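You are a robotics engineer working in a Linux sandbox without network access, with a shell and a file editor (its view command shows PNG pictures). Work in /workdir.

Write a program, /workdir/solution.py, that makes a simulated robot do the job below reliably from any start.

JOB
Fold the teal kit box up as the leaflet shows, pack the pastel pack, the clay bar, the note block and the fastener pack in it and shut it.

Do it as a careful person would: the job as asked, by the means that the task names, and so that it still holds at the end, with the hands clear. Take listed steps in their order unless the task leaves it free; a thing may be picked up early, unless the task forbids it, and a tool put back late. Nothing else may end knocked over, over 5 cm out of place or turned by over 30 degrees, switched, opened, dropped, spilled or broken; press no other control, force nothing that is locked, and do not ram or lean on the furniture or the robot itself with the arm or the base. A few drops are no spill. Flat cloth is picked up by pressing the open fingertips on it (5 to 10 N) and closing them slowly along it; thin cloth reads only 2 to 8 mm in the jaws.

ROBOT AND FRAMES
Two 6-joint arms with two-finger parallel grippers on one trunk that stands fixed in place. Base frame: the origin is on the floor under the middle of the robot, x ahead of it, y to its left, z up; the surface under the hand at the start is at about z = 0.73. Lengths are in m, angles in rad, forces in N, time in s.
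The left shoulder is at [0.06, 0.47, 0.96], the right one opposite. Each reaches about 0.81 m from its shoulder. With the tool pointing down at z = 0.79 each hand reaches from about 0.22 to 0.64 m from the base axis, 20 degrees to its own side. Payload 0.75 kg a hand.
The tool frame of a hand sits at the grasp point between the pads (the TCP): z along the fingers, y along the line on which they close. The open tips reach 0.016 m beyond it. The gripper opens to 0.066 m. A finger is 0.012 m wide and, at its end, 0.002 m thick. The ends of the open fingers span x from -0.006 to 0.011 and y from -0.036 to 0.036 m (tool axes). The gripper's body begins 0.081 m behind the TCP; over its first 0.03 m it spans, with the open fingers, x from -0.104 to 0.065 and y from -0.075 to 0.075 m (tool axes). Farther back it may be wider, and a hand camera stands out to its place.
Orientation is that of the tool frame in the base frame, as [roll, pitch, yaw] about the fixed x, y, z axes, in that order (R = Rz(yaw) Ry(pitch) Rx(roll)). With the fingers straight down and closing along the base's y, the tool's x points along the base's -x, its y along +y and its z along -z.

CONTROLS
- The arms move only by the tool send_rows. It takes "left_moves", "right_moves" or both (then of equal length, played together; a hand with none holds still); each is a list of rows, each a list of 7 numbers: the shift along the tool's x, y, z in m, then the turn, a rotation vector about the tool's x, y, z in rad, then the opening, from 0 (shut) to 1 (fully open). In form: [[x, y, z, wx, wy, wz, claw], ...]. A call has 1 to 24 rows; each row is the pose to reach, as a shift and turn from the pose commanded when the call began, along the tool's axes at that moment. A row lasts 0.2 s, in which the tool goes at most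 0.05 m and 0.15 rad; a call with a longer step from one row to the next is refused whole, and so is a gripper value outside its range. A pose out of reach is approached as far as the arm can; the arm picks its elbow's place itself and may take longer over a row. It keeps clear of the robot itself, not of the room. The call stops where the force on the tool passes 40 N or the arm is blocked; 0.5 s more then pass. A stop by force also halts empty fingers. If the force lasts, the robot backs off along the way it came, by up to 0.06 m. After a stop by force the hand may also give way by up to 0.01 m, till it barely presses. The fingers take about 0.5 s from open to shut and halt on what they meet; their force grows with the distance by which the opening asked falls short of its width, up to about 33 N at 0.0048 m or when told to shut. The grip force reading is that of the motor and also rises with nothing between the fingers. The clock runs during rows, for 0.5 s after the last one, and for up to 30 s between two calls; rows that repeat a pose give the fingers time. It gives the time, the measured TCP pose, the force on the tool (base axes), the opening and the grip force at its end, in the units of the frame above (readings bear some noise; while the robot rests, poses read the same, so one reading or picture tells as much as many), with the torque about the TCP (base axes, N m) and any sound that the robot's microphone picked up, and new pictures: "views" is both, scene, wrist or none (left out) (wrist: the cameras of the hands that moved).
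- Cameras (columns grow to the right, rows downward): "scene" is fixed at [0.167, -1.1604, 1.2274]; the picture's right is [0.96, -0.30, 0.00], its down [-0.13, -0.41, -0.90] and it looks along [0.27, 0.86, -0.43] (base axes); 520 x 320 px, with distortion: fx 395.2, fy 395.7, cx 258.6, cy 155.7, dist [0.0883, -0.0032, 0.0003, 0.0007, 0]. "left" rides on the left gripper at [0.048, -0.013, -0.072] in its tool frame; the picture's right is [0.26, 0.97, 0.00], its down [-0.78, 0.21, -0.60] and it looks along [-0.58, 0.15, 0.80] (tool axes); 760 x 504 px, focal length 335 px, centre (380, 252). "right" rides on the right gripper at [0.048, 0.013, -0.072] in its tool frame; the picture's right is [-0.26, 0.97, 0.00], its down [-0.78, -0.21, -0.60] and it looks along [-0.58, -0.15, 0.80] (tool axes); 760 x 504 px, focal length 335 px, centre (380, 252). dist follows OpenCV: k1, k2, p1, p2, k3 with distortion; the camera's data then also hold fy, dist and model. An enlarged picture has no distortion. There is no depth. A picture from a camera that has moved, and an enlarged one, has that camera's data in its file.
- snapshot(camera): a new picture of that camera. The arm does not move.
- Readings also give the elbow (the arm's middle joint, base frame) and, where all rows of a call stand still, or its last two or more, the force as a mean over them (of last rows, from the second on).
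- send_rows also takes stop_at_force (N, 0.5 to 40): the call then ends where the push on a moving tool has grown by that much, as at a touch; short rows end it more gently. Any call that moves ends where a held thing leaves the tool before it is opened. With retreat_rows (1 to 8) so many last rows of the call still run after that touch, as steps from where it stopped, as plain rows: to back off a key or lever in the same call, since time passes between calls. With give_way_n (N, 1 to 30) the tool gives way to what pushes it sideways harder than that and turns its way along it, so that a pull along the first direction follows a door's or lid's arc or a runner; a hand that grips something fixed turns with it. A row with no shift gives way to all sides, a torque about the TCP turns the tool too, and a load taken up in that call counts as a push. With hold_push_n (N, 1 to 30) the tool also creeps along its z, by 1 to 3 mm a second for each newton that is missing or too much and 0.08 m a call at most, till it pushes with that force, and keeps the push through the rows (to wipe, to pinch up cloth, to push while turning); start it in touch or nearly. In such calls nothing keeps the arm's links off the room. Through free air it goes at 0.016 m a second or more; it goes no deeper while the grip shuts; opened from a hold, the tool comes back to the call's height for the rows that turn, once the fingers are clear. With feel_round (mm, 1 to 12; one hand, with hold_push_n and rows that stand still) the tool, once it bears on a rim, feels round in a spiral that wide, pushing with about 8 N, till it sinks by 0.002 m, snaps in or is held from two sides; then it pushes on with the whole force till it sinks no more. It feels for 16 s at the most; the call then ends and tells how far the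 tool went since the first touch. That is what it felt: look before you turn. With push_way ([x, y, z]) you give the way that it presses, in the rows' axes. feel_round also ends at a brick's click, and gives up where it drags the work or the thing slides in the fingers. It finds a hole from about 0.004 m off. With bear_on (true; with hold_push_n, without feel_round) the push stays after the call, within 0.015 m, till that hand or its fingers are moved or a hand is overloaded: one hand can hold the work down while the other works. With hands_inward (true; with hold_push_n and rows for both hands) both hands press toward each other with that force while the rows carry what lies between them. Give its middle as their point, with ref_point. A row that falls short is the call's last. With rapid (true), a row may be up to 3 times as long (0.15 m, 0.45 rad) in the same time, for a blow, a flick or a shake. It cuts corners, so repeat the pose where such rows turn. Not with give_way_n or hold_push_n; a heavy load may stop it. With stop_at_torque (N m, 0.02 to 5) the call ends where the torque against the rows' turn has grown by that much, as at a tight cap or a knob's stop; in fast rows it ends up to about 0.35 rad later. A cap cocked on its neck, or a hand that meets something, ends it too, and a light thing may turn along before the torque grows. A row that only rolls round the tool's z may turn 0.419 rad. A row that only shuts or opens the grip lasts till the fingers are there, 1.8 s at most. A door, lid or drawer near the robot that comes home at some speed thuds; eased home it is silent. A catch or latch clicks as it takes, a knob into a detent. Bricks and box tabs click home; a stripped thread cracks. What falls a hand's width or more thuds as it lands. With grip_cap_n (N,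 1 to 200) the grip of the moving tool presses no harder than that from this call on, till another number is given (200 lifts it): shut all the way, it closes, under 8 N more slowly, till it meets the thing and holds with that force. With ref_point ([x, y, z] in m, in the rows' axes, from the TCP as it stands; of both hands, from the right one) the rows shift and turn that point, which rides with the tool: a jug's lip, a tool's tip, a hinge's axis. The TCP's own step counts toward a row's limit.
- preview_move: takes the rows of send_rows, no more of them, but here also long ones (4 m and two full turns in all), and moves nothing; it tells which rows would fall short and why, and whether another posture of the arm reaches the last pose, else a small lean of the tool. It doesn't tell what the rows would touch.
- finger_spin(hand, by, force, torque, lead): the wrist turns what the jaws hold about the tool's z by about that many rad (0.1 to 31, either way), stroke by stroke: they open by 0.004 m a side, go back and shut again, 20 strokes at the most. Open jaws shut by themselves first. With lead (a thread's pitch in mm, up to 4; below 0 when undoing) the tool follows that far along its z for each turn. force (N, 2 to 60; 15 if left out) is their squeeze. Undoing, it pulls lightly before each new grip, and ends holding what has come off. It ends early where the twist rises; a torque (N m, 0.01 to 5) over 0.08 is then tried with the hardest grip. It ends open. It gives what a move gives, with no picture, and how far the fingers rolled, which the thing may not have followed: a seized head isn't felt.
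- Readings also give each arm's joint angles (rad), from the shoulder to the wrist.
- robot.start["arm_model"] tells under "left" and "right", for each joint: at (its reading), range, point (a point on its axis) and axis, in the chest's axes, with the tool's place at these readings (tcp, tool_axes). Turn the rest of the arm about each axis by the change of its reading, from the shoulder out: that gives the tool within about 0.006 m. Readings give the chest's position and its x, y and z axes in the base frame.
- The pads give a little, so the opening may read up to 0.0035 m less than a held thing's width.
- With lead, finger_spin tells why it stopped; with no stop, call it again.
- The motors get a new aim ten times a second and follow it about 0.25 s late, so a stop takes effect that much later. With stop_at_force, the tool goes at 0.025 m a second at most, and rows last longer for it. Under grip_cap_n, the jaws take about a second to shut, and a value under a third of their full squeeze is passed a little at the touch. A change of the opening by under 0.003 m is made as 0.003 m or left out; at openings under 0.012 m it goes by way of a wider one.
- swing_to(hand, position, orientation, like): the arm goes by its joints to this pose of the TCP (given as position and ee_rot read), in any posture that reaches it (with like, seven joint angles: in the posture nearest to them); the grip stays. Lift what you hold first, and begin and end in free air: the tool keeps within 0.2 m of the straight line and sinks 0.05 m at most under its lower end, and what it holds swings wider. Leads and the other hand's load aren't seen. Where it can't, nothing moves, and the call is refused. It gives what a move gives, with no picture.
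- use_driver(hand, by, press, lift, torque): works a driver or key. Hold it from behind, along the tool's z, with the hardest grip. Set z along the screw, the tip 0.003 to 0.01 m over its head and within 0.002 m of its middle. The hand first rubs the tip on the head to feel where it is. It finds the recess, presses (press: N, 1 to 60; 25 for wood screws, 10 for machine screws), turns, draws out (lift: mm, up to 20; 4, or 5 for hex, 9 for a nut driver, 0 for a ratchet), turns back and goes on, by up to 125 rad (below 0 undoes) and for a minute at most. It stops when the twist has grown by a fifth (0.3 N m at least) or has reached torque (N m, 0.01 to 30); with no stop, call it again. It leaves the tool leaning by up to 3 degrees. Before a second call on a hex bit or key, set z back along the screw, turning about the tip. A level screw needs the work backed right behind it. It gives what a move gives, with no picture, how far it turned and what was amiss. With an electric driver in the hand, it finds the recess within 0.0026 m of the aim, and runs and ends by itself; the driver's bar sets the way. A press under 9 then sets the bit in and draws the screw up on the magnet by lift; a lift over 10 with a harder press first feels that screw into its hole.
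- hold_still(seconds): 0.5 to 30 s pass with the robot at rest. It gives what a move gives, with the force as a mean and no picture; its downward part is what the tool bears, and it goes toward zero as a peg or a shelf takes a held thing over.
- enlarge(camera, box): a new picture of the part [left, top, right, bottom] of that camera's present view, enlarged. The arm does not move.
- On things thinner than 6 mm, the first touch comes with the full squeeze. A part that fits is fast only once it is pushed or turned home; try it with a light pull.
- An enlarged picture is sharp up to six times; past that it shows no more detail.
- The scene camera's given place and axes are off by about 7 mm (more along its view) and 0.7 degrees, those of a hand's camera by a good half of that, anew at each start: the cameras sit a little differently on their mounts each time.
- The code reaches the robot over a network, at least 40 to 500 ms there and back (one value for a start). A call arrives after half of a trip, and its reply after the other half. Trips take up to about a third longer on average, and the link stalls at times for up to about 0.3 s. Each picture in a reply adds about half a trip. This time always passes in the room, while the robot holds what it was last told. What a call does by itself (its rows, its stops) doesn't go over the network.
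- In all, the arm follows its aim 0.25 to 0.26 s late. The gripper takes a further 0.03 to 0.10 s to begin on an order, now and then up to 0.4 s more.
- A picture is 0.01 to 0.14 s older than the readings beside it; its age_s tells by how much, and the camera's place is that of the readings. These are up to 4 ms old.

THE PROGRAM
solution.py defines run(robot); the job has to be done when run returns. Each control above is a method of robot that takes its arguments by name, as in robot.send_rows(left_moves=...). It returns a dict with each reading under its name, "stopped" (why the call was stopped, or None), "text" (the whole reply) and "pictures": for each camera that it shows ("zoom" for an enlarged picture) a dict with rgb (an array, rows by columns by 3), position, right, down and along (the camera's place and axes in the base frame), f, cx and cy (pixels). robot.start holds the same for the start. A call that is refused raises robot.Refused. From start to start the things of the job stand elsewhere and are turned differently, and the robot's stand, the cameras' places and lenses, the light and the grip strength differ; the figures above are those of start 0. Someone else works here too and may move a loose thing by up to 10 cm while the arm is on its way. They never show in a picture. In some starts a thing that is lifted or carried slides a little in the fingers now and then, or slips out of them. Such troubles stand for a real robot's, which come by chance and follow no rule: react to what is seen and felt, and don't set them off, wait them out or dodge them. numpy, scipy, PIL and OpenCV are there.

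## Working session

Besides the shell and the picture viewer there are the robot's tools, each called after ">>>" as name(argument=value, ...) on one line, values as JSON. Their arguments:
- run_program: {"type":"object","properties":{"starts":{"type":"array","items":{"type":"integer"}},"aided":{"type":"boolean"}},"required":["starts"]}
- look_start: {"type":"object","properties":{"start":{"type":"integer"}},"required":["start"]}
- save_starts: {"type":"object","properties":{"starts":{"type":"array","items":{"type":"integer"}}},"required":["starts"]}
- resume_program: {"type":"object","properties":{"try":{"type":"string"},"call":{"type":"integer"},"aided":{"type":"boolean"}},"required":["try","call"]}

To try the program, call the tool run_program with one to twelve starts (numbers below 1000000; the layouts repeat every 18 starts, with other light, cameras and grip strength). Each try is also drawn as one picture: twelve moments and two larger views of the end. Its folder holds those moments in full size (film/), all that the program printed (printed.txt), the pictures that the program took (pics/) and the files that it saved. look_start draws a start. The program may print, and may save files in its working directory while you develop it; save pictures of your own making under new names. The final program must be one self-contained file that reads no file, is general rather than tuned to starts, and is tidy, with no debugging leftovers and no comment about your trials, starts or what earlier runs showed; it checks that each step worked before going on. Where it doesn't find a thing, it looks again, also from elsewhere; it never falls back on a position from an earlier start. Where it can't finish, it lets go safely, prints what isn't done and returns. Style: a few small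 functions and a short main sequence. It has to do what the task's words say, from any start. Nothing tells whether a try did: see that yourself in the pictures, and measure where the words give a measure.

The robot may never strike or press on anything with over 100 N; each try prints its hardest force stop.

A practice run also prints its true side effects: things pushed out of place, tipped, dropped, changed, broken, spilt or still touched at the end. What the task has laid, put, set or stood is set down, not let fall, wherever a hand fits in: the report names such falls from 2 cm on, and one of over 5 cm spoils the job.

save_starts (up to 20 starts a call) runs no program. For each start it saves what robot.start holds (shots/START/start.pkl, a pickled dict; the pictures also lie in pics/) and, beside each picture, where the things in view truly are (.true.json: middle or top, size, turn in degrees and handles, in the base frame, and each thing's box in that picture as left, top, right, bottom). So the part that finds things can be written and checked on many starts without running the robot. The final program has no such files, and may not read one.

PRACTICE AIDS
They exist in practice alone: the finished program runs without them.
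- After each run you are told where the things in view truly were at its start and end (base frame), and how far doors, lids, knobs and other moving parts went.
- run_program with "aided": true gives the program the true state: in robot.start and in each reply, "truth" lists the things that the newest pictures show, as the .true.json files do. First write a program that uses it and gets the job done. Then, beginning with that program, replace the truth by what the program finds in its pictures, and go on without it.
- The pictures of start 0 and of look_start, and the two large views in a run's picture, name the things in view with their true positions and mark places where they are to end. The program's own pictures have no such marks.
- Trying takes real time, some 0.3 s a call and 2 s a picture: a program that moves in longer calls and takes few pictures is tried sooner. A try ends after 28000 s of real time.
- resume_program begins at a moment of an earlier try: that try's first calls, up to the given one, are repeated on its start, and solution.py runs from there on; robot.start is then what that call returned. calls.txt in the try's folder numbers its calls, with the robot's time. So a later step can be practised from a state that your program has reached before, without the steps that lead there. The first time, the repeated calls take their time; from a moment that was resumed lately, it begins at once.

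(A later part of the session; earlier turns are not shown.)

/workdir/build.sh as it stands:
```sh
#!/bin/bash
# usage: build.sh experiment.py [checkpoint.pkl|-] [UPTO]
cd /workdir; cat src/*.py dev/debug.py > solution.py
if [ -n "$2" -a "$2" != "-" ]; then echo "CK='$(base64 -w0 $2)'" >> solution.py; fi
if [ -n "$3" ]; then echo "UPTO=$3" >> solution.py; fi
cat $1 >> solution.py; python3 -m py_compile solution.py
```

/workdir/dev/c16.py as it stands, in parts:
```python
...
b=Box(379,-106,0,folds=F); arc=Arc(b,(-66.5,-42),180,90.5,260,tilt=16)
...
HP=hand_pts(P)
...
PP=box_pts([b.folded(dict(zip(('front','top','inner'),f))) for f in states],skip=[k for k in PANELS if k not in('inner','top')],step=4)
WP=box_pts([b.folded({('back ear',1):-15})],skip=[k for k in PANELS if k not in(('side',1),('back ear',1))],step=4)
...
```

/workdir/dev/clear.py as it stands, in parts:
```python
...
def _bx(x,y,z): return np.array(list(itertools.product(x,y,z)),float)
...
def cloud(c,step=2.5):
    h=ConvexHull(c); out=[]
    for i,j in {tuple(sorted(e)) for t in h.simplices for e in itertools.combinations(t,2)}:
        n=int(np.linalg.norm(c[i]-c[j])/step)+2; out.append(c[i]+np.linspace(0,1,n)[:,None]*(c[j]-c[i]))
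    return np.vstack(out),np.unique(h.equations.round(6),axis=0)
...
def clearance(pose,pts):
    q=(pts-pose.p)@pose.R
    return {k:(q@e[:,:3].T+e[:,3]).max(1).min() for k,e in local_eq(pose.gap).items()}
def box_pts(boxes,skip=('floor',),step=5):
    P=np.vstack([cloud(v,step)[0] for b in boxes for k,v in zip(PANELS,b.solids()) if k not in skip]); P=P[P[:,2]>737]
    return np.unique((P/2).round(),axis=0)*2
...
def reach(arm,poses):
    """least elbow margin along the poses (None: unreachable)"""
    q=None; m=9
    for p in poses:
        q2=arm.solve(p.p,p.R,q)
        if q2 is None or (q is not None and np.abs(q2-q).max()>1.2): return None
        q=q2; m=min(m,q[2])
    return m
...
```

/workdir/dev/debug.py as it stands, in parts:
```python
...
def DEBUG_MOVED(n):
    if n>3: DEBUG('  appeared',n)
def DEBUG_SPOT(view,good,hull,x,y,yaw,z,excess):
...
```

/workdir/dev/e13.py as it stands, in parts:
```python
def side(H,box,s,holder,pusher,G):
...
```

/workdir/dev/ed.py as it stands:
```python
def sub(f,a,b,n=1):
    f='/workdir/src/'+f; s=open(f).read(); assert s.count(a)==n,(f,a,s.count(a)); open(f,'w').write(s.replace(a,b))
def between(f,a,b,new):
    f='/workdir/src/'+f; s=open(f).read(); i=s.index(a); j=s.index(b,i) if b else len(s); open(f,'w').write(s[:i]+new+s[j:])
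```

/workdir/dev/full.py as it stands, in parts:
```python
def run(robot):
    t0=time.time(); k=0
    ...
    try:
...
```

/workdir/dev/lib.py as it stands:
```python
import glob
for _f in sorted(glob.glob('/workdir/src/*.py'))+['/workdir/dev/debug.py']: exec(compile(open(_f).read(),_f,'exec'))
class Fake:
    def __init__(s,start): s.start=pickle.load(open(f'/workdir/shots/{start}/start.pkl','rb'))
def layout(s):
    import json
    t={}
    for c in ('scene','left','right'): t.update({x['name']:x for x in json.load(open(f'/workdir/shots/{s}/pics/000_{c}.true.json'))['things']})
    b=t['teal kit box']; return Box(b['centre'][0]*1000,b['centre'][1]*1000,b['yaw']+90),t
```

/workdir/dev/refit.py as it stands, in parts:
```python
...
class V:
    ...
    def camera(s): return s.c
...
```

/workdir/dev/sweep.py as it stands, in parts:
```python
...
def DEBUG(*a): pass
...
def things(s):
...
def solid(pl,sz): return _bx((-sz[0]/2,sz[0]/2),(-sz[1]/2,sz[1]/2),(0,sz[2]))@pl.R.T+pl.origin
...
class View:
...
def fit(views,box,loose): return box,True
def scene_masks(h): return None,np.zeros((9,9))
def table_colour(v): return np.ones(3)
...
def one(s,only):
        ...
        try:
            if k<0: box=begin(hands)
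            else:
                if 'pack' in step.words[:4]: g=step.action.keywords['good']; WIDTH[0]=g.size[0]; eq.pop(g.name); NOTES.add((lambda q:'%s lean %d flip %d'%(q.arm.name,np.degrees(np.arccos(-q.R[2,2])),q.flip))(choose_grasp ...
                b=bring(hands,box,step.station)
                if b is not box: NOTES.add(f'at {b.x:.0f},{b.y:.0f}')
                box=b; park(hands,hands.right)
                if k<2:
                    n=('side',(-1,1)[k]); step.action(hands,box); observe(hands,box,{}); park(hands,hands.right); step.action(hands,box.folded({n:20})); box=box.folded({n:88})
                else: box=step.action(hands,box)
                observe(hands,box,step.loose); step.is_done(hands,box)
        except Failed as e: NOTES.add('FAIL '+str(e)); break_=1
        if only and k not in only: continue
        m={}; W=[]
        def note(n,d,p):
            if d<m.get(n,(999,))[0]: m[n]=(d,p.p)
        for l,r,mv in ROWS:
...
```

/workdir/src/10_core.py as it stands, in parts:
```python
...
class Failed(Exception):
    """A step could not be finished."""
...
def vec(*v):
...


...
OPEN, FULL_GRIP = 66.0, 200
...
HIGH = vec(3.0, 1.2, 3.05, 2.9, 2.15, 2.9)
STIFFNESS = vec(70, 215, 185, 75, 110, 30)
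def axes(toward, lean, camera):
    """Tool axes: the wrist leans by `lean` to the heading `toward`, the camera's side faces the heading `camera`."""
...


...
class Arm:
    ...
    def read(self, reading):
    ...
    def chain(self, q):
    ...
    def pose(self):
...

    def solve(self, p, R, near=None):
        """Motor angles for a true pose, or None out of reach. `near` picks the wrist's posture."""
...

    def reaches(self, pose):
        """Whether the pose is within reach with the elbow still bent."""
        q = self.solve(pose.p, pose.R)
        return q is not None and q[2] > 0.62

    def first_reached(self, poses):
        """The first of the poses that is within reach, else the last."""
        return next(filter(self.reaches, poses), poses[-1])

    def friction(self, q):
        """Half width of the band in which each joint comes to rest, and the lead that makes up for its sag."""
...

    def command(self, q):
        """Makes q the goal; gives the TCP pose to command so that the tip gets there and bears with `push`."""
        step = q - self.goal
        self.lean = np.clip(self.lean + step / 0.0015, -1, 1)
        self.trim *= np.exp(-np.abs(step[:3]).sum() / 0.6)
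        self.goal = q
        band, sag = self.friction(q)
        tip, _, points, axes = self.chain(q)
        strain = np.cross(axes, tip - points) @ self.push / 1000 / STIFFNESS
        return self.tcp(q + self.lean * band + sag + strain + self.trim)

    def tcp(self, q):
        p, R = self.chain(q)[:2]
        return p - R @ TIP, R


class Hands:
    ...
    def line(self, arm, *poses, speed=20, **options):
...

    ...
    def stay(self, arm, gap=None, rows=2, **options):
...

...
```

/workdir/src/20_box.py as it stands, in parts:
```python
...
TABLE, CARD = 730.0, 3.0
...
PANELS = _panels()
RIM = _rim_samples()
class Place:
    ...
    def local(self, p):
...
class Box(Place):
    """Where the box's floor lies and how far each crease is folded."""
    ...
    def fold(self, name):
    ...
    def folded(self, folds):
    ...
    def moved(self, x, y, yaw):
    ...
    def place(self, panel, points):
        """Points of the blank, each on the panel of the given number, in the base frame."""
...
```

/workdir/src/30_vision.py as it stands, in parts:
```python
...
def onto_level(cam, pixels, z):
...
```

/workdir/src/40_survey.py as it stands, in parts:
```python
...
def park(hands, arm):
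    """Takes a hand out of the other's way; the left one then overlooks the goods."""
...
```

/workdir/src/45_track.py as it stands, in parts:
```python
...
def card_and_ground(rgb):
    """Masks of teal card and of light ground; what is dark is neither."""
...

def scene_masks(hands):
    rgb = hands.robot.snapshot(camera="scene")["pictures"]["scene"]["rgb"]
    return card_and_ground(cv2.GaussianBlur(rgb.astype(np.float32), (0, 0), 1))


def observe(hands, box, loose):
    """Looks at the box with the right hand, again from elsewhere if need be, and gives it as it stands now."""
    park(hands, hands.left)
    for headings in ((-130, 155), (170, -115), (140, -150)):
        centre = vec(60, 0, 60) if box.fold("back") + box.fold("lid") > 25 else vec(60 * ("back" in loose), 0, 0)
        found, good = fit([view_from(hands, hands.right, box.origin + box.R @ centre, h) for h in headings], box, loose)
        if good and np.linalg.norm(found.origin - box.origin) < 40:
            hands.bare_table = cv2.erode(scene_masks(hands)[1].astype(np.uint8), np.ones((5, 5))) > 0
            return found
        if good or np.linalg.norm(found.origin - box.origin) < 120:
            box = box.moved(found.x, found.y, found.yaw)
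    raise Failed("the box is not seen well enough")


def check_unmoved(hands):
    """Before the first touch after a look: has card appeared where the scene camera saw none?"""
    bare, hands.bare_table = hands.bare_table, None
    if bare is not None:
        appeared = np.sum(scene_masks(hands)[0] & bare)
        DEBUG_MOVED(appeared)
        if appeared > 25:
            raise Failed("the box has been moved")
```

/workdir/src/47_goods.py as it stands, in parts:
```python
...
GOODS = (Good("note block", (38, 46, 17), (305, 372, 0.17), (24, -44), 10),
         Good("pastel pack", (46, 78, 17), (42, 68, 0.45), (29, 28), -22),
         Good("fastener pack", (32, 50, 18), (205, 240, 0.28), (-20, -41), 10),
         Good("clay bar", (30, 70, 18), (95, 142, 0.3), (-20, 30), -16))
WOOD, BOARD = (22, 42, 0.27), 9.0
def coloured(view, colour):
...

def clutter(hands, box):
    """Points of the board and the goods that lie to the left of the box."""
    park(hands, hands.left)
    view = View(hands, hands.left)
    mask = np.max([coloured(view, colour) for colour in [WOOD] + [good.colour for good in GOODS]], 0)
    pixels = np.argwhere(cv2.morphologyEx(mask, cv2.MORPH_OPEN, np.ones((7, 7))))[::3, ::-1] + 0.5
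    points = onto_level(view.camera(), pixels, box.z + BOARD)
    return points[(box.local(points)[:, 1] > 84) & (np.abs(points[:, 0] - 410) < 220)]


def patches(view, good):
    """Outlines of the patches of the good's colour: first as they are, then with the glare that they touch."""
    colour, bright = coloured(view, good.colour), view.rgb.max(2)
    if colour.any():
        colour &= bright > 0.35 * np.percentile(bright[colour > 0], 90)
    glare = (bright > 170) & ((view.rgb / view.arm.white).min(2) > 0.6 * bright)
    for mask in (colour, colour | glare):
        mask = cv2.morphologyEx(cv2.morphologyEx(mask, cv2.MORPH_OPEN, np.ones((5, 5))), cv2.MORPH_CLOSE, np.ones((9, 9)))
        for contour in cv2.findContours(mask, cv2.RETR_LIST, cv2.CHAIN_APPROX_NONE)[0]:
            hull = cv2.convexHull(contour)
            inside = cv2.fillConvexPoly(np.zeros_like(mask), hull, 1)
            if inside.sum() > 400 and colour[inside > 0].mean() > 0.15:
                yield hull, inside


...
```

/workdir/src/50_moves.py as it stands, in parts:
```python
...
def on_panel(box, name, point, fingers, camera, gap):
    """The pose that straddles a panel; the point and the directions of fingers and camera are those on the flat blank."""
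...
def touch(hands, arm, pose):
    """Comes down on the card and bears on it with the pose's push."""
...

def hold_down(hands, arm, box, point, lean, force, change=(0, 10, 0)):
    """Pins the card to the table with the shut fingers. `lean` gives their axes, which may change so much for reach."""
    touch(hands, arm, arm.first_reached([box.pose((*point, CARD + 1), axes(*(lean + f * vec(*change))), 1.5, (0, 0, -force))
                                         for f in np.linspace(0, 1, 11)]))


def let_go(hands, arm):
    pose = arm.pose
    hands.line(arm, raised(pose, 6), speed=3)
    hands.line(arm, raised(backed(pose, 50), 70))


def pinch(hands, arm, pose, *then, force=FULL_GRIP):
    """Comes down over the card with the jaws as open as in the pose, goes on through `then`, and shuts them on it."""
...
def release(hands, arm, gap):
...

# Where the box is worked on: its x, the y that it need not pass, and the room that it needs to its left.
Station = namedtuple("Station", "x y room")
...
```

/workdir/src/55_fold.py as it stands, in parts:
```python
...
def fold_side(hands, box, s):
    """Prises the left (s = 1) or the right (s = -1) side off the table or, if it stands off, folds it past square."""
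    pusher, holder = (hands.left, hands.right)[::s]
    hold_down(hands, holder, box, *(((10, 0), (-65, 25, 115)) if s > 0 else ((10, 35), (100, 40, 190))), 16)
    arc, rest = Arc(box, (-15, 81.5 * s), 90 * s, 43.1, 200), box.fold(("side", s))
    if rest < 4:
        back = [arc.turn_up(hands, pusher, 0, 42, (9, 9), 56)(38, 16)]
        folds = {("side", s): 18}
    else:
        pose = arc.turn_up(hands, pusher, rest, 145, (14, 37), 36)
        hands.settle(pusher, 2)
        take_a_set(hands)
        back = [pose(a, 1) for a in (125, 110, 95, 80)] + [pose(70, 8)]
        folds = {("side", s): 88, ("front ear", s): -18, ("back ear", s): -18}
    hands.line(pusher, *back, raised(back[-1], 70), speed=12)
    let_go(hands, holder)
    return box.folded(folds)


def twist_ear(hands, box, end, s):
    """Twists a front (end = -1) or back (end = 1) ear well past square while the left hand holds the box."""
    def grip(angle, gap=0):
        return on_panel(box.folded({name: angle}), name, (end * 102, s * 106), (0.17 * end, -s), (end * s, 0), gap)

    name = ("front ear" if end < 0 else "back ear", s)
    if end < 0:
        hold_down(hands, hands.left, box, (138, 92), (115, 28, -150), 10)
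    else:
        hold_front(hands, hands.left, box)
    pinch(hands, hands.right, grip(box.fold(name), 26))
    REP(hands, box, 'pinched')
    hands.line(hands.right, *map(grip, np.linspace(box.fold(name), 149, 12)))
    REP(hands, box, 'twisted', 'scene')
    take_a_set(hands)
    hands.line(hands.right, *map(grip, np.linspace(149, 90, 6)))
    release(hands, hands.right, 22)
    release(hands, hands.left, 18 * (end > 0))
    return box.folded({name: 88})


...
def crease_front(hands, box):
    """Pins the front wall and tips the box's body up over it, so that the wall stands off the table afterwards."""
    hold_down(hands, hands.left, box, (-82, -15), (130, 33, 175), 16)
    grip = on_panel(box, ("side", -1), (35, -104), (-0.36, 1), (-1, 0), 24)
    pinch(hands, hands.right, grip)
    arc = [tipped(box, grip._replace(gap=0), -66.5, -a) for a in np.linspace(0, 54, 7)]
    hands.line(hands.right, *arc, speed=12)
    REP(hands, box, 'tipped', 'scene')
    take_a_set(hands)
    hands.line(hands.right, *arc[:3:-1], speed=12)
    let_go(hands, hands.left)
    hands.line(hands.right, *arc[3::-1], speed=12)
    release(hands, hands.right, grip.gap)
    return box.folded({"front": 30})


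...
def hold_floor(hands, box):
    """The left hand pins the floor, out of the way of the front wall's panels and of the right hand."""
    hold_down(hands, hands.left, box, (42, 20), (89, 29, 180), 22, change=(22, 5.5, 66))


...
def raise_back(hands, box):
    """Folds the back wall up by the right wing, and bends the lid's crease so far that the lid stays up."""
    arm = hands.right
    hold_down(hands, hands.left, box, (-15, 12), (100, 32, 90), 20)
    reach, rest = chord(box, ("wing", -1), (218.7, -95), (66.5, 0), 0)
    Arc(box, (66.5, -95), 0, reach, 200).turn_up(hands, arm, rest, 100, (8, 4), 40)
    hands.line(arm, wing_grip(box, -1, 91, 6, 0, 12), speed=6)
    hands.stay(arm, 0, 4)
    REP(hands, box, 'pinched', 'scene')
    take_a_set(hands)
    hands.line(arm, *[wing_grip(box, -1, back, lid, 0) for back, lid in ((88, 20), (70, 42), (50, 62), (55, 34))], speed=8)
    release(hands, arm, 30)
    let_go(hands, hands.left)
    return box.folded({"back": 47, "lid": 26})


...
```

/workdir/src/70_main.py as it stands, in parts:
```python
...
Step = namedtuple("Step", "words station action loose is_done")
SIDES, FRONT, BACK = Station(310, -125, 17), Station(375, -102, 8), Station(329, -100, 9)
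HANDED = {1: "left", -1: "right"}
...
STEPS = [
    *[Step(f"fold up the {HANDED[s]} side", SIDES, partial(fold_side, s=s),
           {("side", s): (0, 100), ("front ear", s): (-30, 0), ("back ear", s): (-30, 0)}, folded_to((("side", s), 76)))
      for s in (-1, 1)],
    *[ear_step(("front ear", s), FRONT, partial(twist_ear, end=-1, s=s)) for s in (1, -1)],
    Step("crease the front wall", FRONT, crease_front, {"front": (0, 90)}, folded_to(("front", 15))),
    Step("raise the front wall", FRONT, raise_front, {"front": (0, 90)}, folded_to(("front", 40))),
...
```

```bash
cd /workdir && cat > dev/c17.py <<'EOF'
exec(open('/workdir/dev/c16.py').read().split('out=[]')[0])
def q2(arm,p):
    q=arm.solve(p.p,p.R)
    if q is None: return 9,0
    tip,_,points,ax=arm.chain(q); band,sag=arm.friction(q)
    return (q+np.cross(ax,tip-points)@p.push/1000/STIFFNESS+sag+band)[1],q[4]
HIGH[1]=1.5
goods=cloud(_bx((300,480),(-106+118,-106+260),(739,757)),5)[0]; goods=np.vstack([goods,np.mgrid[300:480:6,12:150:6,757:758].reshape(3,-1).T])
out=[]
for u in (10,20,28,36,44):
 for v in (0,10,20,30,40):
  for t in range(84,136,9):
   for l in (30,34,38,42,46,50):
    for c in range(-180,180,15):
        R=axes(t,l,c); h=b.pose((u,v,4),R,1.5)
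        m,w5=q2(L,Box(379,-150,0).pose((u,v,4),R,1.5,(0,0,-20)))
        if m>1.2 or abs(w5)<.25: continue
        w=min(clearance(h,WP).values())
        if w<-12: continue
        p=min(clearance(h,PP).values())
        if p<-8: continue
        k=min(clearance(h,HP).values()); g=min(clearance(h,goods).values())
        out.append((round(min(p,w+6,k-6,g),1),(u,v),(t,l,c),'panel',round(p),'wall',round(w),'hand',round(k),'goods',round(g),round(m,3)))
out.sort(reverse=True)
for o in out[:16]: print(*o)
for f in (0,.5,1):
    R=axes(*(vec(89,29,180)+f*vec(22,5.5,66))); h=b.pose((42,20,4),R,1.5)
    print(f,[round(min(clearance(h,X).values())) for X in (PP,WP,HP,goods)],q2(L,Box(379,-150,0).pose((42,20,4),R,1.5,(0,0,-20))))
EOF
time python3 dev/c17.py; ls runs/064_start5 runs/064_start5/pics | tail -32 | tr '\n' ' '
```

```text
0.9 (20, 30) (102, 30, 15) panel 1 wall -5 hand 13 goods 12 1.196
0.8 (36, 20) (120, 34, -30) panel 1 wall -2 hand 11 goods 9 1.2
0.7 (28, 20) (111, 34, -30) panel 1 wall -5 hand 7 goods 10 1.187
-0.1 (28, 20) (102, 38, 135) panel 3 wall -6 hand 10 goods 10 1.196
-0.1 (20, 20) (102, 38, 135) panel 0 wall -6 hand 10 goods 9 1.175
-0.2 (36, 20) (111, 38, 135) panel 0 wall -4 hand 13 goods 10 1.188
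-0.5 (44, 40) (93, 38, 0) panel 18 wall -7 hand 34 goods 1 1.192
-0.5 (36, 40) (93, 38, 0) panel 17 wall -7 hand 26 goods 1 1.169
-0.5 (28, 40) (93, 38, 0) panel 17 wall -7 hand 20 goods 1 1.148
-0.5 (20, 40) (93, 38, 0) panel 12 wall -7 hand 20 goods 1 1.128
-0.5 (10, 40) (93, 38, 0) panel 2 wall -7 hand 20 goods 1 1.105
-0.6 (44, 20) (111, 38, -120) panel 1 wall -7 hand 32 goods 6 1.198
-0.6 (36, 40) (93, 38, -180) panel 13 wall -7 hand 31 goods 1 1.188
-0.6 (36, 20) (111, 38, -120) panel 1 wall -7 hand 27 goods 5 1.177
-0.6 (28, 40) (93, 38, -180) panel 8 wall -7 hand 24 goods 1 1.165
-0.6 (20, 40) (93, 38, -180) panel 3 wall -7 hand 20 goods 1 1.144
0 [12, 6, 30, 14] (9, 0)
0.5 [7, -4, 26, 10] (np.float64(1.333848287966357), np.float64(0.8439125758952962))
1 [-3, -4, 31, 12] (np.float64(1.2270089162872382), np.float64(0.6143391300700736))
101_scene.json 101_scene.png 102_left.json 102_left.png 105_scene.json 105_scene.png 111_right.json 111_right.png 114_right.json 114_right.png 115_scene.json 115_scene.png 116_left.json 116_left.png 119_scene.json 119_scene.png 125_right.json 125_right.png 128_right.json 128_right.png 129_scene.json 129_scene.png 130_left.json 130_left.png 133_scene.json 133_scene.png 138_right.json 138_right.png 142_right.json 142_right.png 143_scene.json 143_scene.png 
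real	0m39.634s
user	0m34.574s
sys	0m2.617s
```

```bash
cd /workdir && python3 - <<'EOF'
s=open('dev/c17.py').read()
s=s.replace("out=[]\nfor u","""WPS={a:box_pts([b.folded({('side',1):a})],skip=[k for k in PANELS if k!=('side',1)],step=2) for a in (88,85,82,79,76)}
def wall(h): return next((a for a,P in WPS.items() if min(clearance(h,P).values())>-.5),0)
out=[]\nfor u""")
s=s.replace("w=min(clearance(h,WP).values())\n        if w<-12: continue","w=wall(h)\n        if not w: continue")
s=s.replace("min(p,w+6,k-6,g)","min(p,(w-80)*.7,k-6,g)").replace("for v in (0,10,20,30,40)","for v in (5,12,20,28)").replace("print(f,[","print(f,wall(h),[")
open('dev/c17.py','w').write(s)
EOF
python3 dev/c17.py; python3 - <<'EOF'
import sys
exec(open('/workdir/dev/lib.py').read())
import cv2
rd=lambda f: cv2.imread(f)[...,::-1].astype(np.float32)
ims=[]
for d,a,b in (('064_start5','115','119'),):
    A,B=rd(f'/workdir/runs/{d}/pics/{a}_scene.png'),rd(f'/workdir/runs/{d}/pics/{b}_scene.png')
    m=lambda r: card_and_ground(cv2.GaussianBlur(r,(0,0),1))
    bare=cv2.erode(m(A)[1].astype(np.uint8),np.ones((5,5)))>0; ap=m(B)[0]&bare; print(ap.sum(),B[ap].mean(0),np.median(B[m(B)[0]],0))
    C=B.copy(); C[ap]=(255,0,0); ims=[A,C]
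L=rd('/workdir/runs/064_start5/pics/116_left.png')
cv2.imwrite('/workdir/m.png',np.vstack([np.hstack(ims),cv2.resize(L,(1040,690))])[...,::-1])
EOF
```

```text
0.8 (36, 20) (120, 34, -30) panel 1 wall 82 hand 11 goods 9 1.2
-0.7 (28, 12) (111, 38, -30) panel 0 wall 79 hand 7 goods 4 1.184
-1.0 (20, 20) (102, 34, 15) panel -1 wall 82 hand 13 goods 6 1.195
-1.3 (20, 28) (111, 30, 135) panel -1 wall 79 hand 12 goods 20 1.199
-2.8 (36, 20) (111, 38, 135) panel 0 wall 76 hand 13 goods 10 1.188
-2.8 (28, 28) (120, 30, -30) panel -1 wall 76 hand 11 goods 17 1.19
-2.8 (28, 28) (120, 30, -120) panel -2 wall 76 hand 19 goods 12 1.195
-2.8 (28, 28) (111, 30, -15) panel -2 wall 76 hand 6 goods 13 1.2
-2.8 (28, 28) (102, 34, 0) panel 2 wall 76 hand 7 goods 6 1.181
-2.8 (28, 28) (93, 42, 90) panel -2 wall 76 hand 5 goods 6 1.183
-2.8 (28, 20) (111, 34, -30) panel 1 wall 76 hand 7 goods 10 1.187
-2.8 (20, 28) (102, 34, 0) panel 4 wall 76 hand 4 goods 6 1.16
-2.8 (20, 20) (102, 38, 0) panel -1 wall 76 hand 4 goods 1 1.16
-2.8 (20, 20) (102, 34, -120) panel -1 wall 76 hand 22 goods 10 1.198
-2.8 (10, 28) (84, 42, 90) panel 0 wall 76 hand 4 goods 5 1.197
-2.8 (10, 20) (93, 38, 0) panel 1 wall 76 hand 4 goods 1 1.174
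0 88 [12, 6, 30, 14] (9, 0)
0.5 79 [7, -4, 26, 10] (np.float64(1.333848287966357), np.float64(0.8439125758952962))
1 79 [-3, -4, 31, 12] (np.float64(1.2270089162872382), np.float64(0.6143391300700736))
59 [37.1 78.2 74.1] [ 52. 111. 105.][ WARN:0@0.347] global loadsave.cpp:1063 imwrite_ Unsupported depth image for selected encoder is fallbacked to CV_8U.
```

View /workdir/m.png

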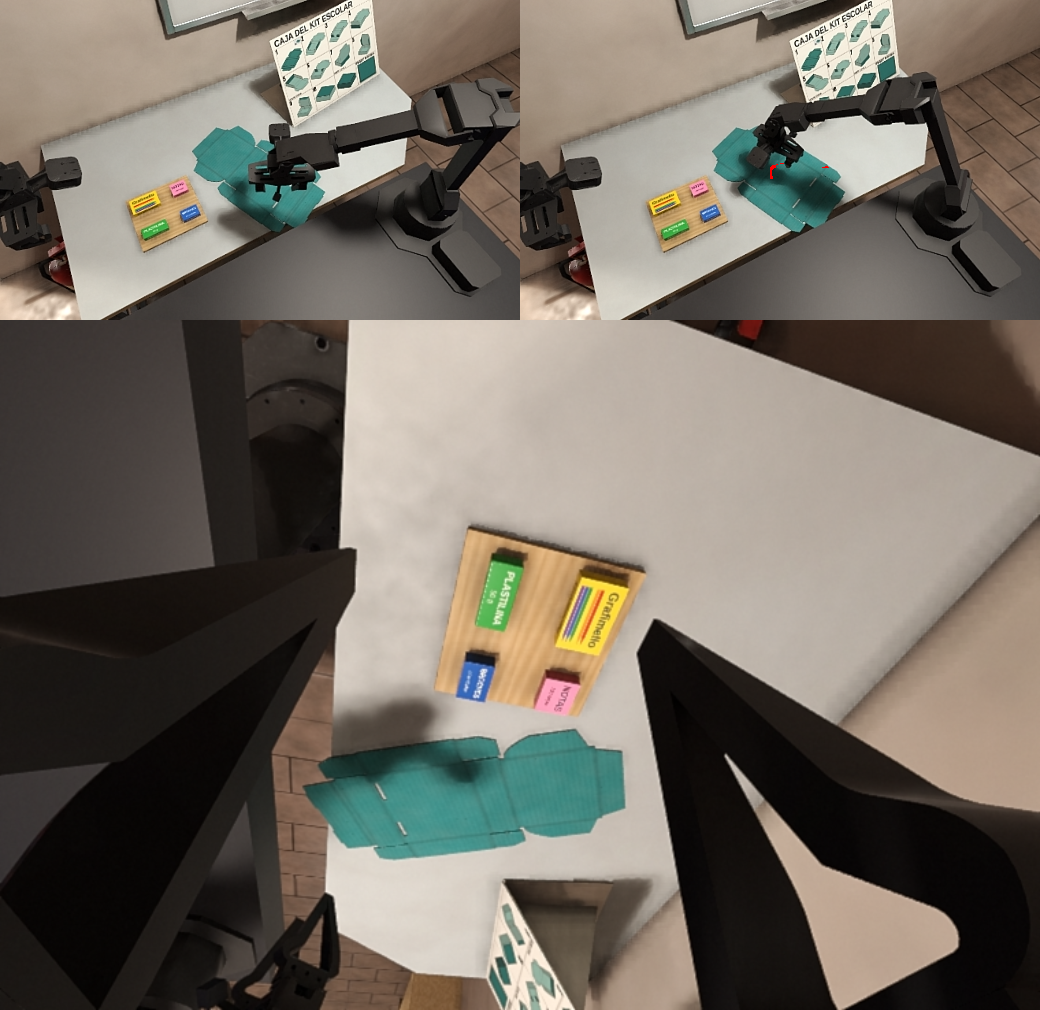

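```bash
cd /workdir && sed -i 's/Box(379,-150,0).pose((u,v,4)/Box(379,YY,0).pose((u,v,4)/; s/^HIGH\[1\]=1.5/HIGH[1]=1.5; import sys; YY=int(sys.argv[1])/; s/for u in (10,20,28,36,44)/for u in (24,30,36,42)/; s/for l in (30,34,38,42,46,50)/for l in (26,29,32,35,38,41)/; s/out\[:16\]/out[:9]/; s/m>1.2 or/m>1.19 or/' dev/c17.py && (python3 dev/c17.py -137 | head -9 > /tmp/o1 & python3 dev/c17.py -112 | head -9 > /tmp/o2; wait; cat /tmp/o1; echo; cat /tmp/o2)
```

```text
3.5 (30, 28) (102, 29, 0) panel 3 wall 85 hand 11 goods 12 1.186
3.5 (24, 20) (93, 35, 0) panel 7 wall 85 hand 14 goods 6 1.183
1.5 (30, 12) (111, 35, -30) panel 1 wall 85 hand 9 goods 9 1.163
1.4 (42, 20) (111, 35, 135) panel 2 wall 82 hand 9 goods 14 1.179
1.4 (36, 20) (111, 35, 135) panel 1 wall 82 hand 13 goods 14 1.164
1.4 (30, 28) (102, 29, 15) panel 3 wall 82 hand 11 goods 14 1.189
1.4 (24, 28) (102, 29, 15) panel 4 wall 82 hand 10 goods 14 1.171
1.3 (36, 12) (111, 35, -30) panel 1 wall 85 hand 7 goods 9 1.178
0.8 (36, 20) (120, 32, -30) panel 1 wall 82 hand 13 goods 13 1.166

5.6 (42, 28) (93, 29, 0) panel 10 wall 88 hand 33 goods 14 1.157
5.6 (42, 28) (93, 29, -180) panel 11 wall 88 hand 34 goods 14 1.177
5.6 (42, 28) (93, 26, 0) panel 10 wall 88 hand 28 goods 19 1.189
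5.6 (42, 28) (84, 35, 90) panel 6 wall 88 hand 32 goods 17 1.186
5.6 (42, 20) (111, 26, -135) panel 8 wall 88 hand 24 goods 17 1.169
5.6 (42, 20) (93, 32, -180) panel 9 wall 88 hand 33 goods 10 1.182
5.6 (42, 20) (93, 29, 0) panel 6 wall 88 hand 27 goods 14 1.19
5.6 (42, 20) (84, 41, 90) panel 7 wall 88 hand 34 goods 7 1.187
5.6 (42, 12) (102, 32, -135) panel 7 wall 88 hand 28 goods 10 1.161
```

```bash
cd /workdir && cat > dev/c18.py <<'EOF'
exec(open('/workdir/dev/c17.py').read().split('out=[]\nfor u')[0].replace('YY=int(sys.argv[1])',''))
for A,B in (((42,28,93,29,180),(36,20,113,35,240)),((42,28,93,29,180),(34,20,111,36,135)),((42,20,111,26,225),(32,14,111,37,235)),((42,20,108,27,225),(36,16,108,38,225)),((42,28,93,29,180),(24,24,95,37,180))):
  print(A,B)
  for f in np.linspace(0,1,5):
    u,v,*l=vec(*A)+f*(vec(*B)-A); R=axes(*l); h=b.pose((u,v,4),R,1.5)
    Y=next(Y for Y in range(-200,0) if q2(L,Box(379,Y,0).pose((u,v,4),R,1.5,(0,0,-21)))[0]<1.2)
    print('  ',f,'Y',Y,'wall',wall(h),'panel,hand,goods',[round(min(clearance(h,X).values())) for X in (PP,HP,goods)])
EOF
python3 dev/c18.py
```

```text
(42, 28, 93, 29, 180) (36, 20, 113, 35, 240)
   0.0 Y -116 wall 88 panel,hand,goods [11, 34, 14]
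   0.25 Y -126 wall 79 panel,hand,goods [3, 30, 11]
   0.5 Y -135 wall 0 panel,hand,goods [2, 23, 9]
   0.75 Y -142 wall 0 panel,hand,goods [3, 24, 7]
   1.0 Y -149 wall 76 panel,hand,goods [-2, 26, 8]
(42, 28, 93, 29, 180) (34, 20, 111, 36, 135)
   0.0 Y -116 wall 88 panel,hand,goods [11, 34, 14]
   0.25 Y -125 wall 79 panel,hand,goods [5, 14, 11]
   0.5 Y -134 wall 76 panel,hand,goods [0, 8, 10]
   0.75 Y -142 wall 76 panel,hand,goods [-1, 5, 12]
   1.0 Y -148 wall 82 panel,hand,goods [1, 13, 12]
(42, 20, 111, 26, 225) (32, 14, 111, 37, 235)
   0.0 Y -118 wall 88 panel,hand,goods [8, 24, 17]
   0.25 Y -127 wall 88 panel,hand,goods [5, 23, 13]
   0.5 Y -135 wall 85 panel,hand,goods [3, 23, 10]
   0.75 Y -142 wall 82 panel,hand,goods [0, 22, 7]
   1.0 Y -149 wall 0 panel,hand,goods [-2, 22, 7]
(42, 20, 108, 27, 225) (36, 16, 108, 38, 225)
   0.0 Y -119 wall 88 panel,hand,goods [9, 26, 15]
   0.25 Y -127 wall 85 panel,hand,goods [6, 25, 12]
   0.5 Y -135 wall 79 panel,hand,goods [5, 24, 8]
   0.75 Y -142 wall 76 panel,hand,goods [2, 23, 4]
   1.0 Y -148 wall 0 panel,hand,goods [-1, 22, 2]
(42, 28, 93, 29, 180) (24, 24, 95, 37, 180)
   0.0 Y -116 wall 88 panel,hand,goods [11, 34, 14]
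   0.25 Y -124 wall 85 panel,hand,goods [7, 32, 11]
   0.5 Y -132 wall 82 panel,hand,goods [3, 27, 9]
   0.75 Y -139 wall 79 panel,hand,goods [-1, 21, 6]
   1.0 Y -146 wall 0 panel,hand,goods [-4, 16, 3]
```

```bash
cd /workdir && python3 - <<'EOF'
exec(open('/workdir/dev/sweep.py').read().split("if __name__")[0])
for s in range(18):
    b,G,B=things(s); print(s,'box %.0f %.0f %.0f'%(b.x,b.y,b.yaw),' board %.0f %.0f %.0f'%(B.x,B.y,B.yaw),'  free at 310: %.0f, at own x: %.0f'%tuple((lambda st:min(-100,(lambda rim:(lambda d:d[...,1][np.abs(d[...,0])<20].min(initial=np.inf))(cloud(solid(B,(170,190,9)),3)[0][:,None]-rim[rim[:,1]>70]))(b.moved(st,0,b.yaw).place(RIM[:,0].astype(int),np.c_[RIM[:,1:3],np.zeros(len(RIM))]))-17))(x) for x in (310,b.x)))
EOF
grep -E "bring|dragged" runs/062_start7/log.txt runs/061*/log.txt | head -8 | cut -c1-200;  grep -E "dragged" runs/064_start1/log.txt | head -4
```

```text
0 box 286 -163 11  board 348 79 0   free at 310: -175, at own x: -180
1 box 364 -257 12  board 386 46 5   free at 310: -212, at own x: -203
2 box 412 -139 -15  board 423 139 -7   free at 310: -100, at own x: -110
3 box 324 -123 5  board 344 152 -7   free at 310: -100, at own x: -100
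4 box 377 -140 -14  board 425 141 10   free at 310: -106, at own x: -120
5 box 370 -206 25  board 422 107 0   free at 310: -195, at own x: -195
6 box 308 -130 7  board 338 129 -5   free at 310: -122, at own x: -121
7 box 335 -153 6  board 385 151 8   free at 310: -100, at own x: -100
8 box 321 -140 4  board 381 157 6   free at 310: -100, at own x: -100
9 box 325 -136 -5  board 380 89 -8   free at 310: -146, at own x: -148
10 box 357 -181 20  board 371 88 -4   free at 310: -207, at own x: -189
11 box 328 -143 -2  board 341 144 -1   free at 310: -100, at own x: -100
12 box 322 -169 0  board 389 101 -11   free at 310: -141, at own x: -143
13 box 329 -161 -4  board 380 95 -4   free at 310: -138, at own x: -140
14 box 368 -143 -11  board 373 111 -3   free at 310: -130, at own x: -136
15 box 271 -201 15  board 337 98 -1   free at 310: -167, at own x: -177
16 box 337 -158 3  board 390 96 2   free at 310: -145, at own x: -144
17 box 332 -77 -12  board 351 145 -13   free at 310: -100, at own x: -100
runs/062_start7/log.txt:  bring 340.3 -150.5 5.9 to 310 -125
runs/062_start7/log.txt:[65] dragged:  box(-26 19 -1 y-2 t0) |r 25 14 2 e -0 3 -1 F -5 -7 10 w65.9 g0
runs/062_start7/log.txt:  bring 321.9 -130.1 3.9 to 310 -125
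runs/062_start7/log.txt:  bring 321.0 -129.7 3.7 to 310 -125
runs/062_start7/log.txt:  bring 320.0 -130.2 3.6 to 310 -125
runs/062_start7/log.txt:  bring 320.7 -130.4 3.8 to 310 -125
runs/062_start7/log.txt:  bring 321.4 -129.7 4.0 to 375 -102
runs/062_start7/log.txt:  bring 375.1 -103.1 -0.0 to 375 -102
[65] dragged:  box(-41 43 -1 y-5 t0) |r 5 37 3 e -1 2 0 F -5 -8 10 w65.9 g0
[83] dragged:  box(-15 12 -1 y-1 t0) |r 35 -6 3 e -3 1 -0 F -8 -9 14 w66.0 g0
[101] dragged:  box(-2 0 -1 y-0 t0) |r 49 -21 3 e -0 -2 0 F -4 -2 7 w66.0 g0
[119] dragged:  box(-2 3 -1 y0 t0) |r 48 -14 3 e -1 -0 -0 F -1 -2 4 w66.0 g0
```

```bash
cd /workdir && cat > /tmp/e.py <<'EOF'
exec(open('/workdir/dev/ed.py').read())
between('10_core.py','    def reaches(','    def first_reached','''    def reaches(self, pose):
        """Whether the pose is within reach with the elbow still bent and the shoulder able to give the push."""
        q = self.solve(pose.p, pose.R)
        return q is not None and q[2] > 0.62 and (q + sum(self.friction(q)) + self.strain(q, pose.push))[1] < HIGH[1]

''')
between('10_core.py','    def command(','    def tcp(','''    def strain(self, q, push):
        """How far the soft joints give under a push."""
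        tip, _, points, axes = self.chain(q)
        return np.cross(axes, tip - points) @ push / 1000 / STIFFNESS

    def command(self, q):
        """Makes q the goal; gives the TCP pose to command so that the tip gets there and bears with `push`."""
        step = q - self.goal
        self.lean = np.clip(self.lean + step / 0.0015, -1, 1)
        self.trim *= np.exp(-np.abs(step[:3]).sum() / 0.6)
        self.goal = q
        band, sag = self.friction(q)
        return self.tcp(q + self.lean * band + sag + self.strain(q, self.push) + self.trim)

''')
between('50_moves.py','def hold_down(','def let_go','''def hold_down(hands, arm, box, spot, force, change=(0, 0, 0, 12, 0)):
    """Pins the card to the table with the shut fingers. `spot` gives u, v and their axes, which may change for reach."""
    touch(hands, arm, arm.first_reached([box.pose((u, v, CARD + 1), axes(*lean), 1.5, (0, 0, -force))
                                         for u, v, *lean in np.linspace(spot, np.add(spot, change), 13)]))


''')
sub('50_moves.py','box, spot, force, change','box, where, force, change'); sub('50_moves.py','`spot` gives','`where` gives'); sub('50_moves.py','np.linspace(spot, np.add(spot, change)','np.linspace(where, np.add(where, change)')
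sub('55_fold.py','*(((10, 0), (-65, 25, 115)) if s > 0 else ((10, 35), (100, 40, 190))), 16)','(10, 0, -65, 25, 115) if s > 0 else (10, 35, 100, 40, 190), 16)')
sub('55_fold.py','(138, 92), (115, 28, -150), 10)','(138, 92, 115, 28, -150), 10)')
sub('55_fold.py','(-82, -15), (130, 33, 175), 16)','(-82, -15, 130, 33, 175), 16)')
sub('55_fold.py','(42, 20), (89, 29, 180), 22, change=(22, 5.5, 66))','(42, 20, 111, 26, 225), 21, change=(-10, -6, 0, 11, 10))')
sub('55_fold.py','(-15, 12), (100, 32, 90), 20)','(-15, 12, 100, 32, 90), 20)')
between('50_moves.py','# Where the box is worked on',None,'''# Where the box is worked on: its x, the y that it need not pass, its turn, and the room that it needs to its left.
Station = namedtuple("Station", "x y yaw room")


def free_y(box, room, obstacles):
    """The greatest y at which the box has that much room to its left; a back ear that stands out may brush things."""
    rim = box.folded({("back ear", 1): 0}).place(RIM[:, 0].astype(int), np.c_[RIM[:, 1:3], np.zeros(len(RIM))])
    d = obstacles[:, None] - rim[(rim[:, 2] < box.z + 40) & (rim[:, 1] > box.y + 50)]
    return box.y + d[..., 1][np.abs(d[..., 0]) < 15].min(initial=np.inf) - room


def lies_flat(box):
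    return box.fold(("side", -1)) < 70


def slide(hands, box, goal):
    """Slides the box to the goal: under the fingertips while it lies flat, later by its right side."""
    way = [goal.moved(*((goal.x, box.y) if goal.y > box.y else (box.x, goal.y)), goal.yaw), goal]
    if lies_flat(box):
        def press(b, drag=np.zeros(3)):
            return b.pose((50, -10, CARD), axes(0, 0, -90), OPEN)._replace(push=drag + (0, 0, -8))

        touch(hands, hands.right, press(box))
        for before, after in zip([box] + way, way):
            step = after.origin - before.origin
            drag = 4.5 * step / max(np.linalg.norm(step), 4)
            hands.line(hands.right, press(before, drag), press(after, drag), speed=10)
        hands.stay(hands.right)
        let_go(hands, hands.right)
    else:
        def grip(b, gap=0):
            return on_panel(b, ("side", -1), (0, -104), (0, 1), (-1, 0), gap)

        pinch(hands, hands.right, grip(box, 26))
        hands.line(hands.right, *map(grip, way), speed=12)
        release(hands, hands.right, 22)


def bring(hands, box, station):
    """Moves the box to the station unless it is there. The flat blank cannot be turned, and is placed more roughly."""
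    for _ in range(4):
        yaw, slack = (box.yaw, 22) if lies_flat(box) else (station.yaw, 9)
        y = min(station.y, free_y(box.moved(station.x, box.y, yaw), station.room, clutter(hands, box)))
        DEBUG("  bring", box.x, box.y, box.yaw, "to", station.x, y)
        if -5 < box.x - station.x < 5 + slack and -slack < box.y - y < 5 and abs(box.yaw - yaw) < 4.5:
            return box
        goal = box.moved(station.x + 4, y - 1, yaw)
        slide(hands, box, goal)
        box = observe(hands, goal, {})
    raise Failed("the box does not go where there is room to work on it")
''')
sub('70_main.py','Station(310, -125, 17), Station(375, -102, 8), Station(329, -100, 9)','Station(310, -125, 0, 17), Station(375, -104, 4, 7), Station(329, -100, 0, 9)')
between('47_goods.py','def clutter(','def patches','''def clutter(hands, box):
    """Points of the board and the goods that lie to the left of the box."""
    park(hands, hands.left)
    view, points = View(hands, hands.left), []
    for colour, height in [(WOOD, BOARD)] + [(good.colour, BOARD + good.size[2]) for good in GOODS]:
        mask = cv2.morphologyEx(coloured(view, colour), cv2.MORPH_OPEN, np.ones((7, 7)))
        points.append(onto_level(view.camera(), np.argwhere(mask)[::3, ::-1] + 0.5, box.z + height))
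    points = np.vstack(points)
    return points[(box.local(points)[:, 1] > 84) & (np.abs(points[:, 0] - 390) < 160)]


''')
between('45_track.py','def scene_masks','def observe','''def scene_masks(hands):
    """Where the fixed camera sees card, and where the bright, bare table."""
    rgb = cv2.GaussianBlur(hands.robot.snapshot(camera="scene")["pictures"]["scene"]["rgb"].astype(np.float32), (0, 0), 1)
    bright = rgb.min(2) > 0.75 * np.percentile(rgb.min(2), 90)
    return card_and_ground(rgb)[0], cv2.erode(bright.astype(np.uint8), np.ones((5, 5))) > 0


''')
sub('45_track.py','cv2.erode(scene_masks(hands)[1].astype(np.uint8), np.ones((5, 5))) > 0','scene_masks(hands)[1]')
EOF
python3 /tmp/e.py; python3 - <<'EOF'
exec(open('/workdir/dev/lib.py').read())
import os
class R:
    def snapshot(s,camera): return {'pictures':{'scene':{'rgb':cv2.imread(s.f)[...,::-1]}}}
class H: robot=R()
def M(f): H.robot.f=f; return scene_masks(H)
for s in (0,1,3,5):
    fs=sorted(glob.glob(f'/workdir/runs/064_start{s}/pics/*_scene.png'))[:9]; m=[M(f) for f in fs]
    print(s,[int((b[0]&a[1]).sum()) for a,b in zip(m,m[1:])],'shift 6px',[int((np.roll(m[2][0],d,ax)&m[1][1]).sum()) for ax in (0,1) for d in (6,-6)])
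EOF
sed -i "s/box=box.folded({n:88})/box=box.folded({n:88,('front ear',n[1]):-18,('back ear',n[1]):-18})/" dev/sweep.py; python3 dev/sweep.py "range(18)" "[0,1,2,3,4,5,6,7]" 2>&1 | cut -c1-170 | grep -v "^[0-9]* [a-z ]*:  *\(left\|right\) lean" | sed -E 's/hands=-[0-6]@[^ ]* [^ ]*//; s/r.plat=-[0-4]@[^ ]*//; s/singular right//' | grep -v ": *$" | awk '{a[$0]++; if(a[$0]==1) print}' | sed -E 's/^([0-9]+) [a-z ]*:/  \1:/' | tr -d '\n' | sed 's/---/\n/g'
```

```text
0 [0, 0, 39, 0, 0, 0, 0, 0] shift 6px [196, 137, 90, 15]
1 [0, 0, 469, 0, 0, 0, 0, 0] shift 6px [136, 187, 38, 13]
3 [0, 0, 12, 0, 0, 0, 78, 0] shift 6px [104, 192, 48, 76]
5 [0, 0, 0, 0, 0, 0, 0, 0] shift 6px [84, 139, 84, 122]

 layout 0 edge -16 easel -346  0:  at 314,-175 singular left  1:  at 314,-159  2:  at 379,-115  6:  hands=-10@[337,-80,838] f-/table=6   7:  at 333,-109
 layout 1 edge -56 easel -402  0:  at 314,-213  1:  f+/table=2 at 314,-198  2:  at 379,-151  3:  FAIL the right hand cannot reach [ 286. -252.  756.]  6:  hands=-11@[409,-130,757] f-/table=6 jump right [ 328. -195.  752.]   7:  at 333,-164
 layout 2 edge 34 easel -296  0:  at 314,-126   1:  at 314,-126  2:  at 379,-105  4: r.easel=-1@[439,-212,889]   6:  hands=-10@[337,-70,838] f-/table=6   7:  at 333,-101
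 layout 3 edge 47 easel -283  0: r.easel=-7@[319,-233,735] singular left  4: r.easel=-13@[439,-212,889] 
 layout 4 edge 33 easel -297
 layout 5 edge 12 easel -351  0:  at 314,-196  1:  at 314,-131  2:  at 379,-117  6:  hands=-10@[337,-83,838] f-/table=6   7:  at 333,-111
 layout 6 edge 27 easel -303  0:  singular left
 layout 7 edge 45 easel -298  0:  at 314,-126 singular left
 layout 8 edge 53 easel -285  0: r.easel=-1@[314,-250,735] singular left  4: r.easel=-11@[439,-212,889] 
 layout 9 edge -17 easel -347  0: l.fastener=-1@[327,-112,734] at 314,-146  1:  at 314,-153  7:  at 333,-130
 layout 10 edge -12 easel -342  0: r.easel=-16@[342,-326,788] at 314,-206  1:  at 314,-151  2:  at 379,-110  6:  hands=-10@[337,-75,838] f-/table=6   7:  at 333,-125
 layout 11 edge 47 easel -288  4: r.easel=-8@[439,-212,889] 
 layout 12 edge -8 easel -338  0:  at 314,-141  2:  at 379,-106  6:  hands=-10@[337,-71,838] f-/table=6   7:  at 333,-121
 layout 13 edge -5 easel -335  0: l.fastener=-1@[326,-105,734] at 314,-139  7:  at 333,-122
 layout 14 edge 12 easel -318  0:  at 314,-131  1:  at 314,-127
 layout 15 edge 1 easel -346  0:  at 314,-166 singular left  1:  at 314,-141
 layout 16 edge -1 easel -331  0:  at 314,-146 singular left  7:  at 333,-118
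 layout 17 edge 34 easel -296  0:  at 314,-126  4: r.easel=-0@[439,-212,889] 
```

```bash
cd /workdir && cat > /tmp/e.py <<'EOF'
exec(open('/workdir/dev/ed.py').read())
sub('70_main.py','SIDES, FRONT, BACK = Station(310, -125, 0, 17), Station(375, -104, 4, 7), Station(329, -100, 0, 9)','''SIDES = {1: Station(310, -125, 0, 17), -1: Station(310, -125, 0, 6)}
EARS, FRONT, BACK = Station(375, -102, 0, 7), Station(375, -104, 3.5, 6), Station(329, -100, 0, 9)''')
sub('70_main.py','side", SIDES, partial','side", SIDES[s], partial')
sub('70_main.py','s), FRONT, partial(twist_ear','s), EARS, partial(twist_ear')
sub('70_main.py','"crease the front wall", FRONT','"crease the front wall", EARS')
sub('45_track.py','appeared > 25','appeared > 15')
sub('../dev/debug.py','if n>3: DEBUG','if n>1: DEBUG')
EOF
python3 /tmp/e.py; python3 dev/sweep.py "[1,10,0]" | cut -c1-150; ./build.sh dev/full.py
```

```text
--- layout 1 edge -56 easel -402
0 fold up the right side :  at 314,-202
1 fold up the left side : hands=-3@[299,-102,742] l.board=-0@[299,-96,734] f+/table=2 at 314,-198
2 turn in the left front ear :  at 379,-150
4 crease the front wall : hands=-6@[297,-165,740] rail/o.mount=12
5 raise the front wall : r.plat=-4@[261,-192,762]
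6 lock the front wall : r.plat=-4@[240,-192,778] hands=-11@[409,-131,757] f-/table=6 jump right [ 325. -190.  752.] singular right
7 turn in the left back ear :  at 333,-164
11 fold the right wing :  at 333,-147
15 pack the note block :  right lean 11 flip 0
16 pack the pastel pack :  left lean 29 flip 0
17 pack the fastener pack :  right lean 11 flip 0
18 pack the clay bar :  left lean 18 flip 0
--- layout 10 edge -12 easel -342
0 fold up the right side : r.easel=-8@[343,-319,803] at 314,-195
1 fold up the left side : hands=-3@[299,-54,742] f+/table=2 at 314,-151
2 turn in the left front ear :  at 379,-106
4 crease the front wall : hands=-6@[297,-121,740] rail/o.mount=12
5 raise the front wall : r.plat=-4@[259,-148,762]
6 lock the front wall : r.plat=-4@[240,-148,778] hands=-10@[340,-68,838] f-/table=6 singular right
7 turn in the left back ear :  at 333,-125
11 fold the right wing :  at 333,-105
12 fold the left wing : hands=-1@[283,28,899] rail/o.rail=14
15 pack the note block :  right lean 11 flip 0
16 pack the pastel pack :  left lean 15 flip 0
17 pack the fastener pack :  left lean 19 flip 0
18 pack the clay bar :  left lean 15 flip 0
--- layout 0 edge -16 easel -346
0 fold up the right side :  at 314,-164 singular left
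1 fold up the left side : hands=-3@[299,-62,742] f+/table=2 at 314,-159
2 turn in the left front ear :  at 379,-123
3 turn in the right front ear :  at 379,-107
4 crease the front wall : hands=-6@[297,-122,740] rail/o.mount=12
5 raise the front wall : r.plat=-4@[261,-149,762]
6 lock the front wall : r.plat=-4@[240,-149,778] hands=-10@[340,-69,838] f-/table=6 singular right
7 turn in the left back ear :  at 333,-109
10 raise the back wall :  at 333,-117
13 fold the flap :  at 333,-109
15 pack the note block :  right lean 11 flip 0
16 pack the pastel pack :  left lean 18 flip 0
17 pack the fastener pack :  left lean 19 flip 0
18 pack the clay bar :  left lean 15 flip 0
```

```bash
cd /workdir && cat > /tmp/e.py <<'EOF'
exec(open('/workdir/dev/ed.py').read())
sub('70_main.py','Station(375, -104, 3.5, 6)','Station(375, -104, 4.5, 6)')
sub('50_moves.py','abs(box.yaw - yaw) < 4.5:','abs(box.yaw - yaw) < 4:')
sub('50_moves.py','''    for _ in range(4):
        yaw, slack''','''    if box.fold("back") + box.fold("lid") > 110:
        return box
    for _ in range(4):
        yaw, slack''')
sub('50_moves.py','unless it is there. The flat blank cannot be turned, and is placed more roughly.','unless it is there or its lid is over. The flat blank is placed roughly, unturned.')
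EOF
python3 /tmp/e.py; python3 dev/sweep.py "[1,10,0,3]" "[5,6]" | cut -c1-150; ./build.sh dev/full.py
```

```text
--- layout 1 edge -56 easel -402
5 raise the front wall : r.plat=-4@[263,-203,762] at 379,-152
6 lock the front wall : r.plat=-4@[244,-204,778] hands=-11@[408,-130,757] f-/table=6 jump right [ 329. -196.  752.] singular right
--- layout 10 edge -12 easel -342
5 raise the front wall : r.plat=-4@[263,-161,762] at 379,-110
6 lock the front wall : r.plat=-4@[244,-162,778] hands=-10@[337,-75,838] f-/table=6 singular right
--- layout 0 edge -16 easel -346
5 raise the front wall : r.plat=-4@[263,-163,762] at 379,-112
6 lock the front wall : r.plat=-4@[244,-165,778] hands=-10@[337,-77,838] f-/table=6 singular right
--- layout 3 edge 47 easel -283
5 raise the front wall : r.plat=-4@[263,-157,762] at 379,-105
6 lock the front wall : r.plat=-4@[244,-158,778] hands=-10@[337,-70,838] f-/table=6 singular right
```

```bash
cd /workdir && cat > /tmp/e.py <<'EOF'
exec(open('/workdir/dev/ed.py').read())
sub('50_moves.py','np.abs(d[..., 0]) < 15','np.abs(d[..., 0]) < 8')
sub('50_moves.py','box.moved(station.x, box.y, yaw), station.room','box.moved(station.x + 4, box.y, yaw), station.room')
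EOF
python3 /tmp/e.py; python3 dev/sweep.py "[1]" | grep at.3 | cut -c1-150; ./build.sh dev/full.py
```

```text
0 fold up the right side :  at 314,-200
1 fold up the left side : hands=-3@[299,-102,742] l.board=-0@[299,-96,734] f+/table=2 at 314,-198
2 turn in the left front ear :  at 379,-149
5 raise the front wall : r.plat=-4@[263,-192,762] at 379,-140
7 turn in the left back ear :  at 333,-162
11 fold the right wing :  at 333,-147
```

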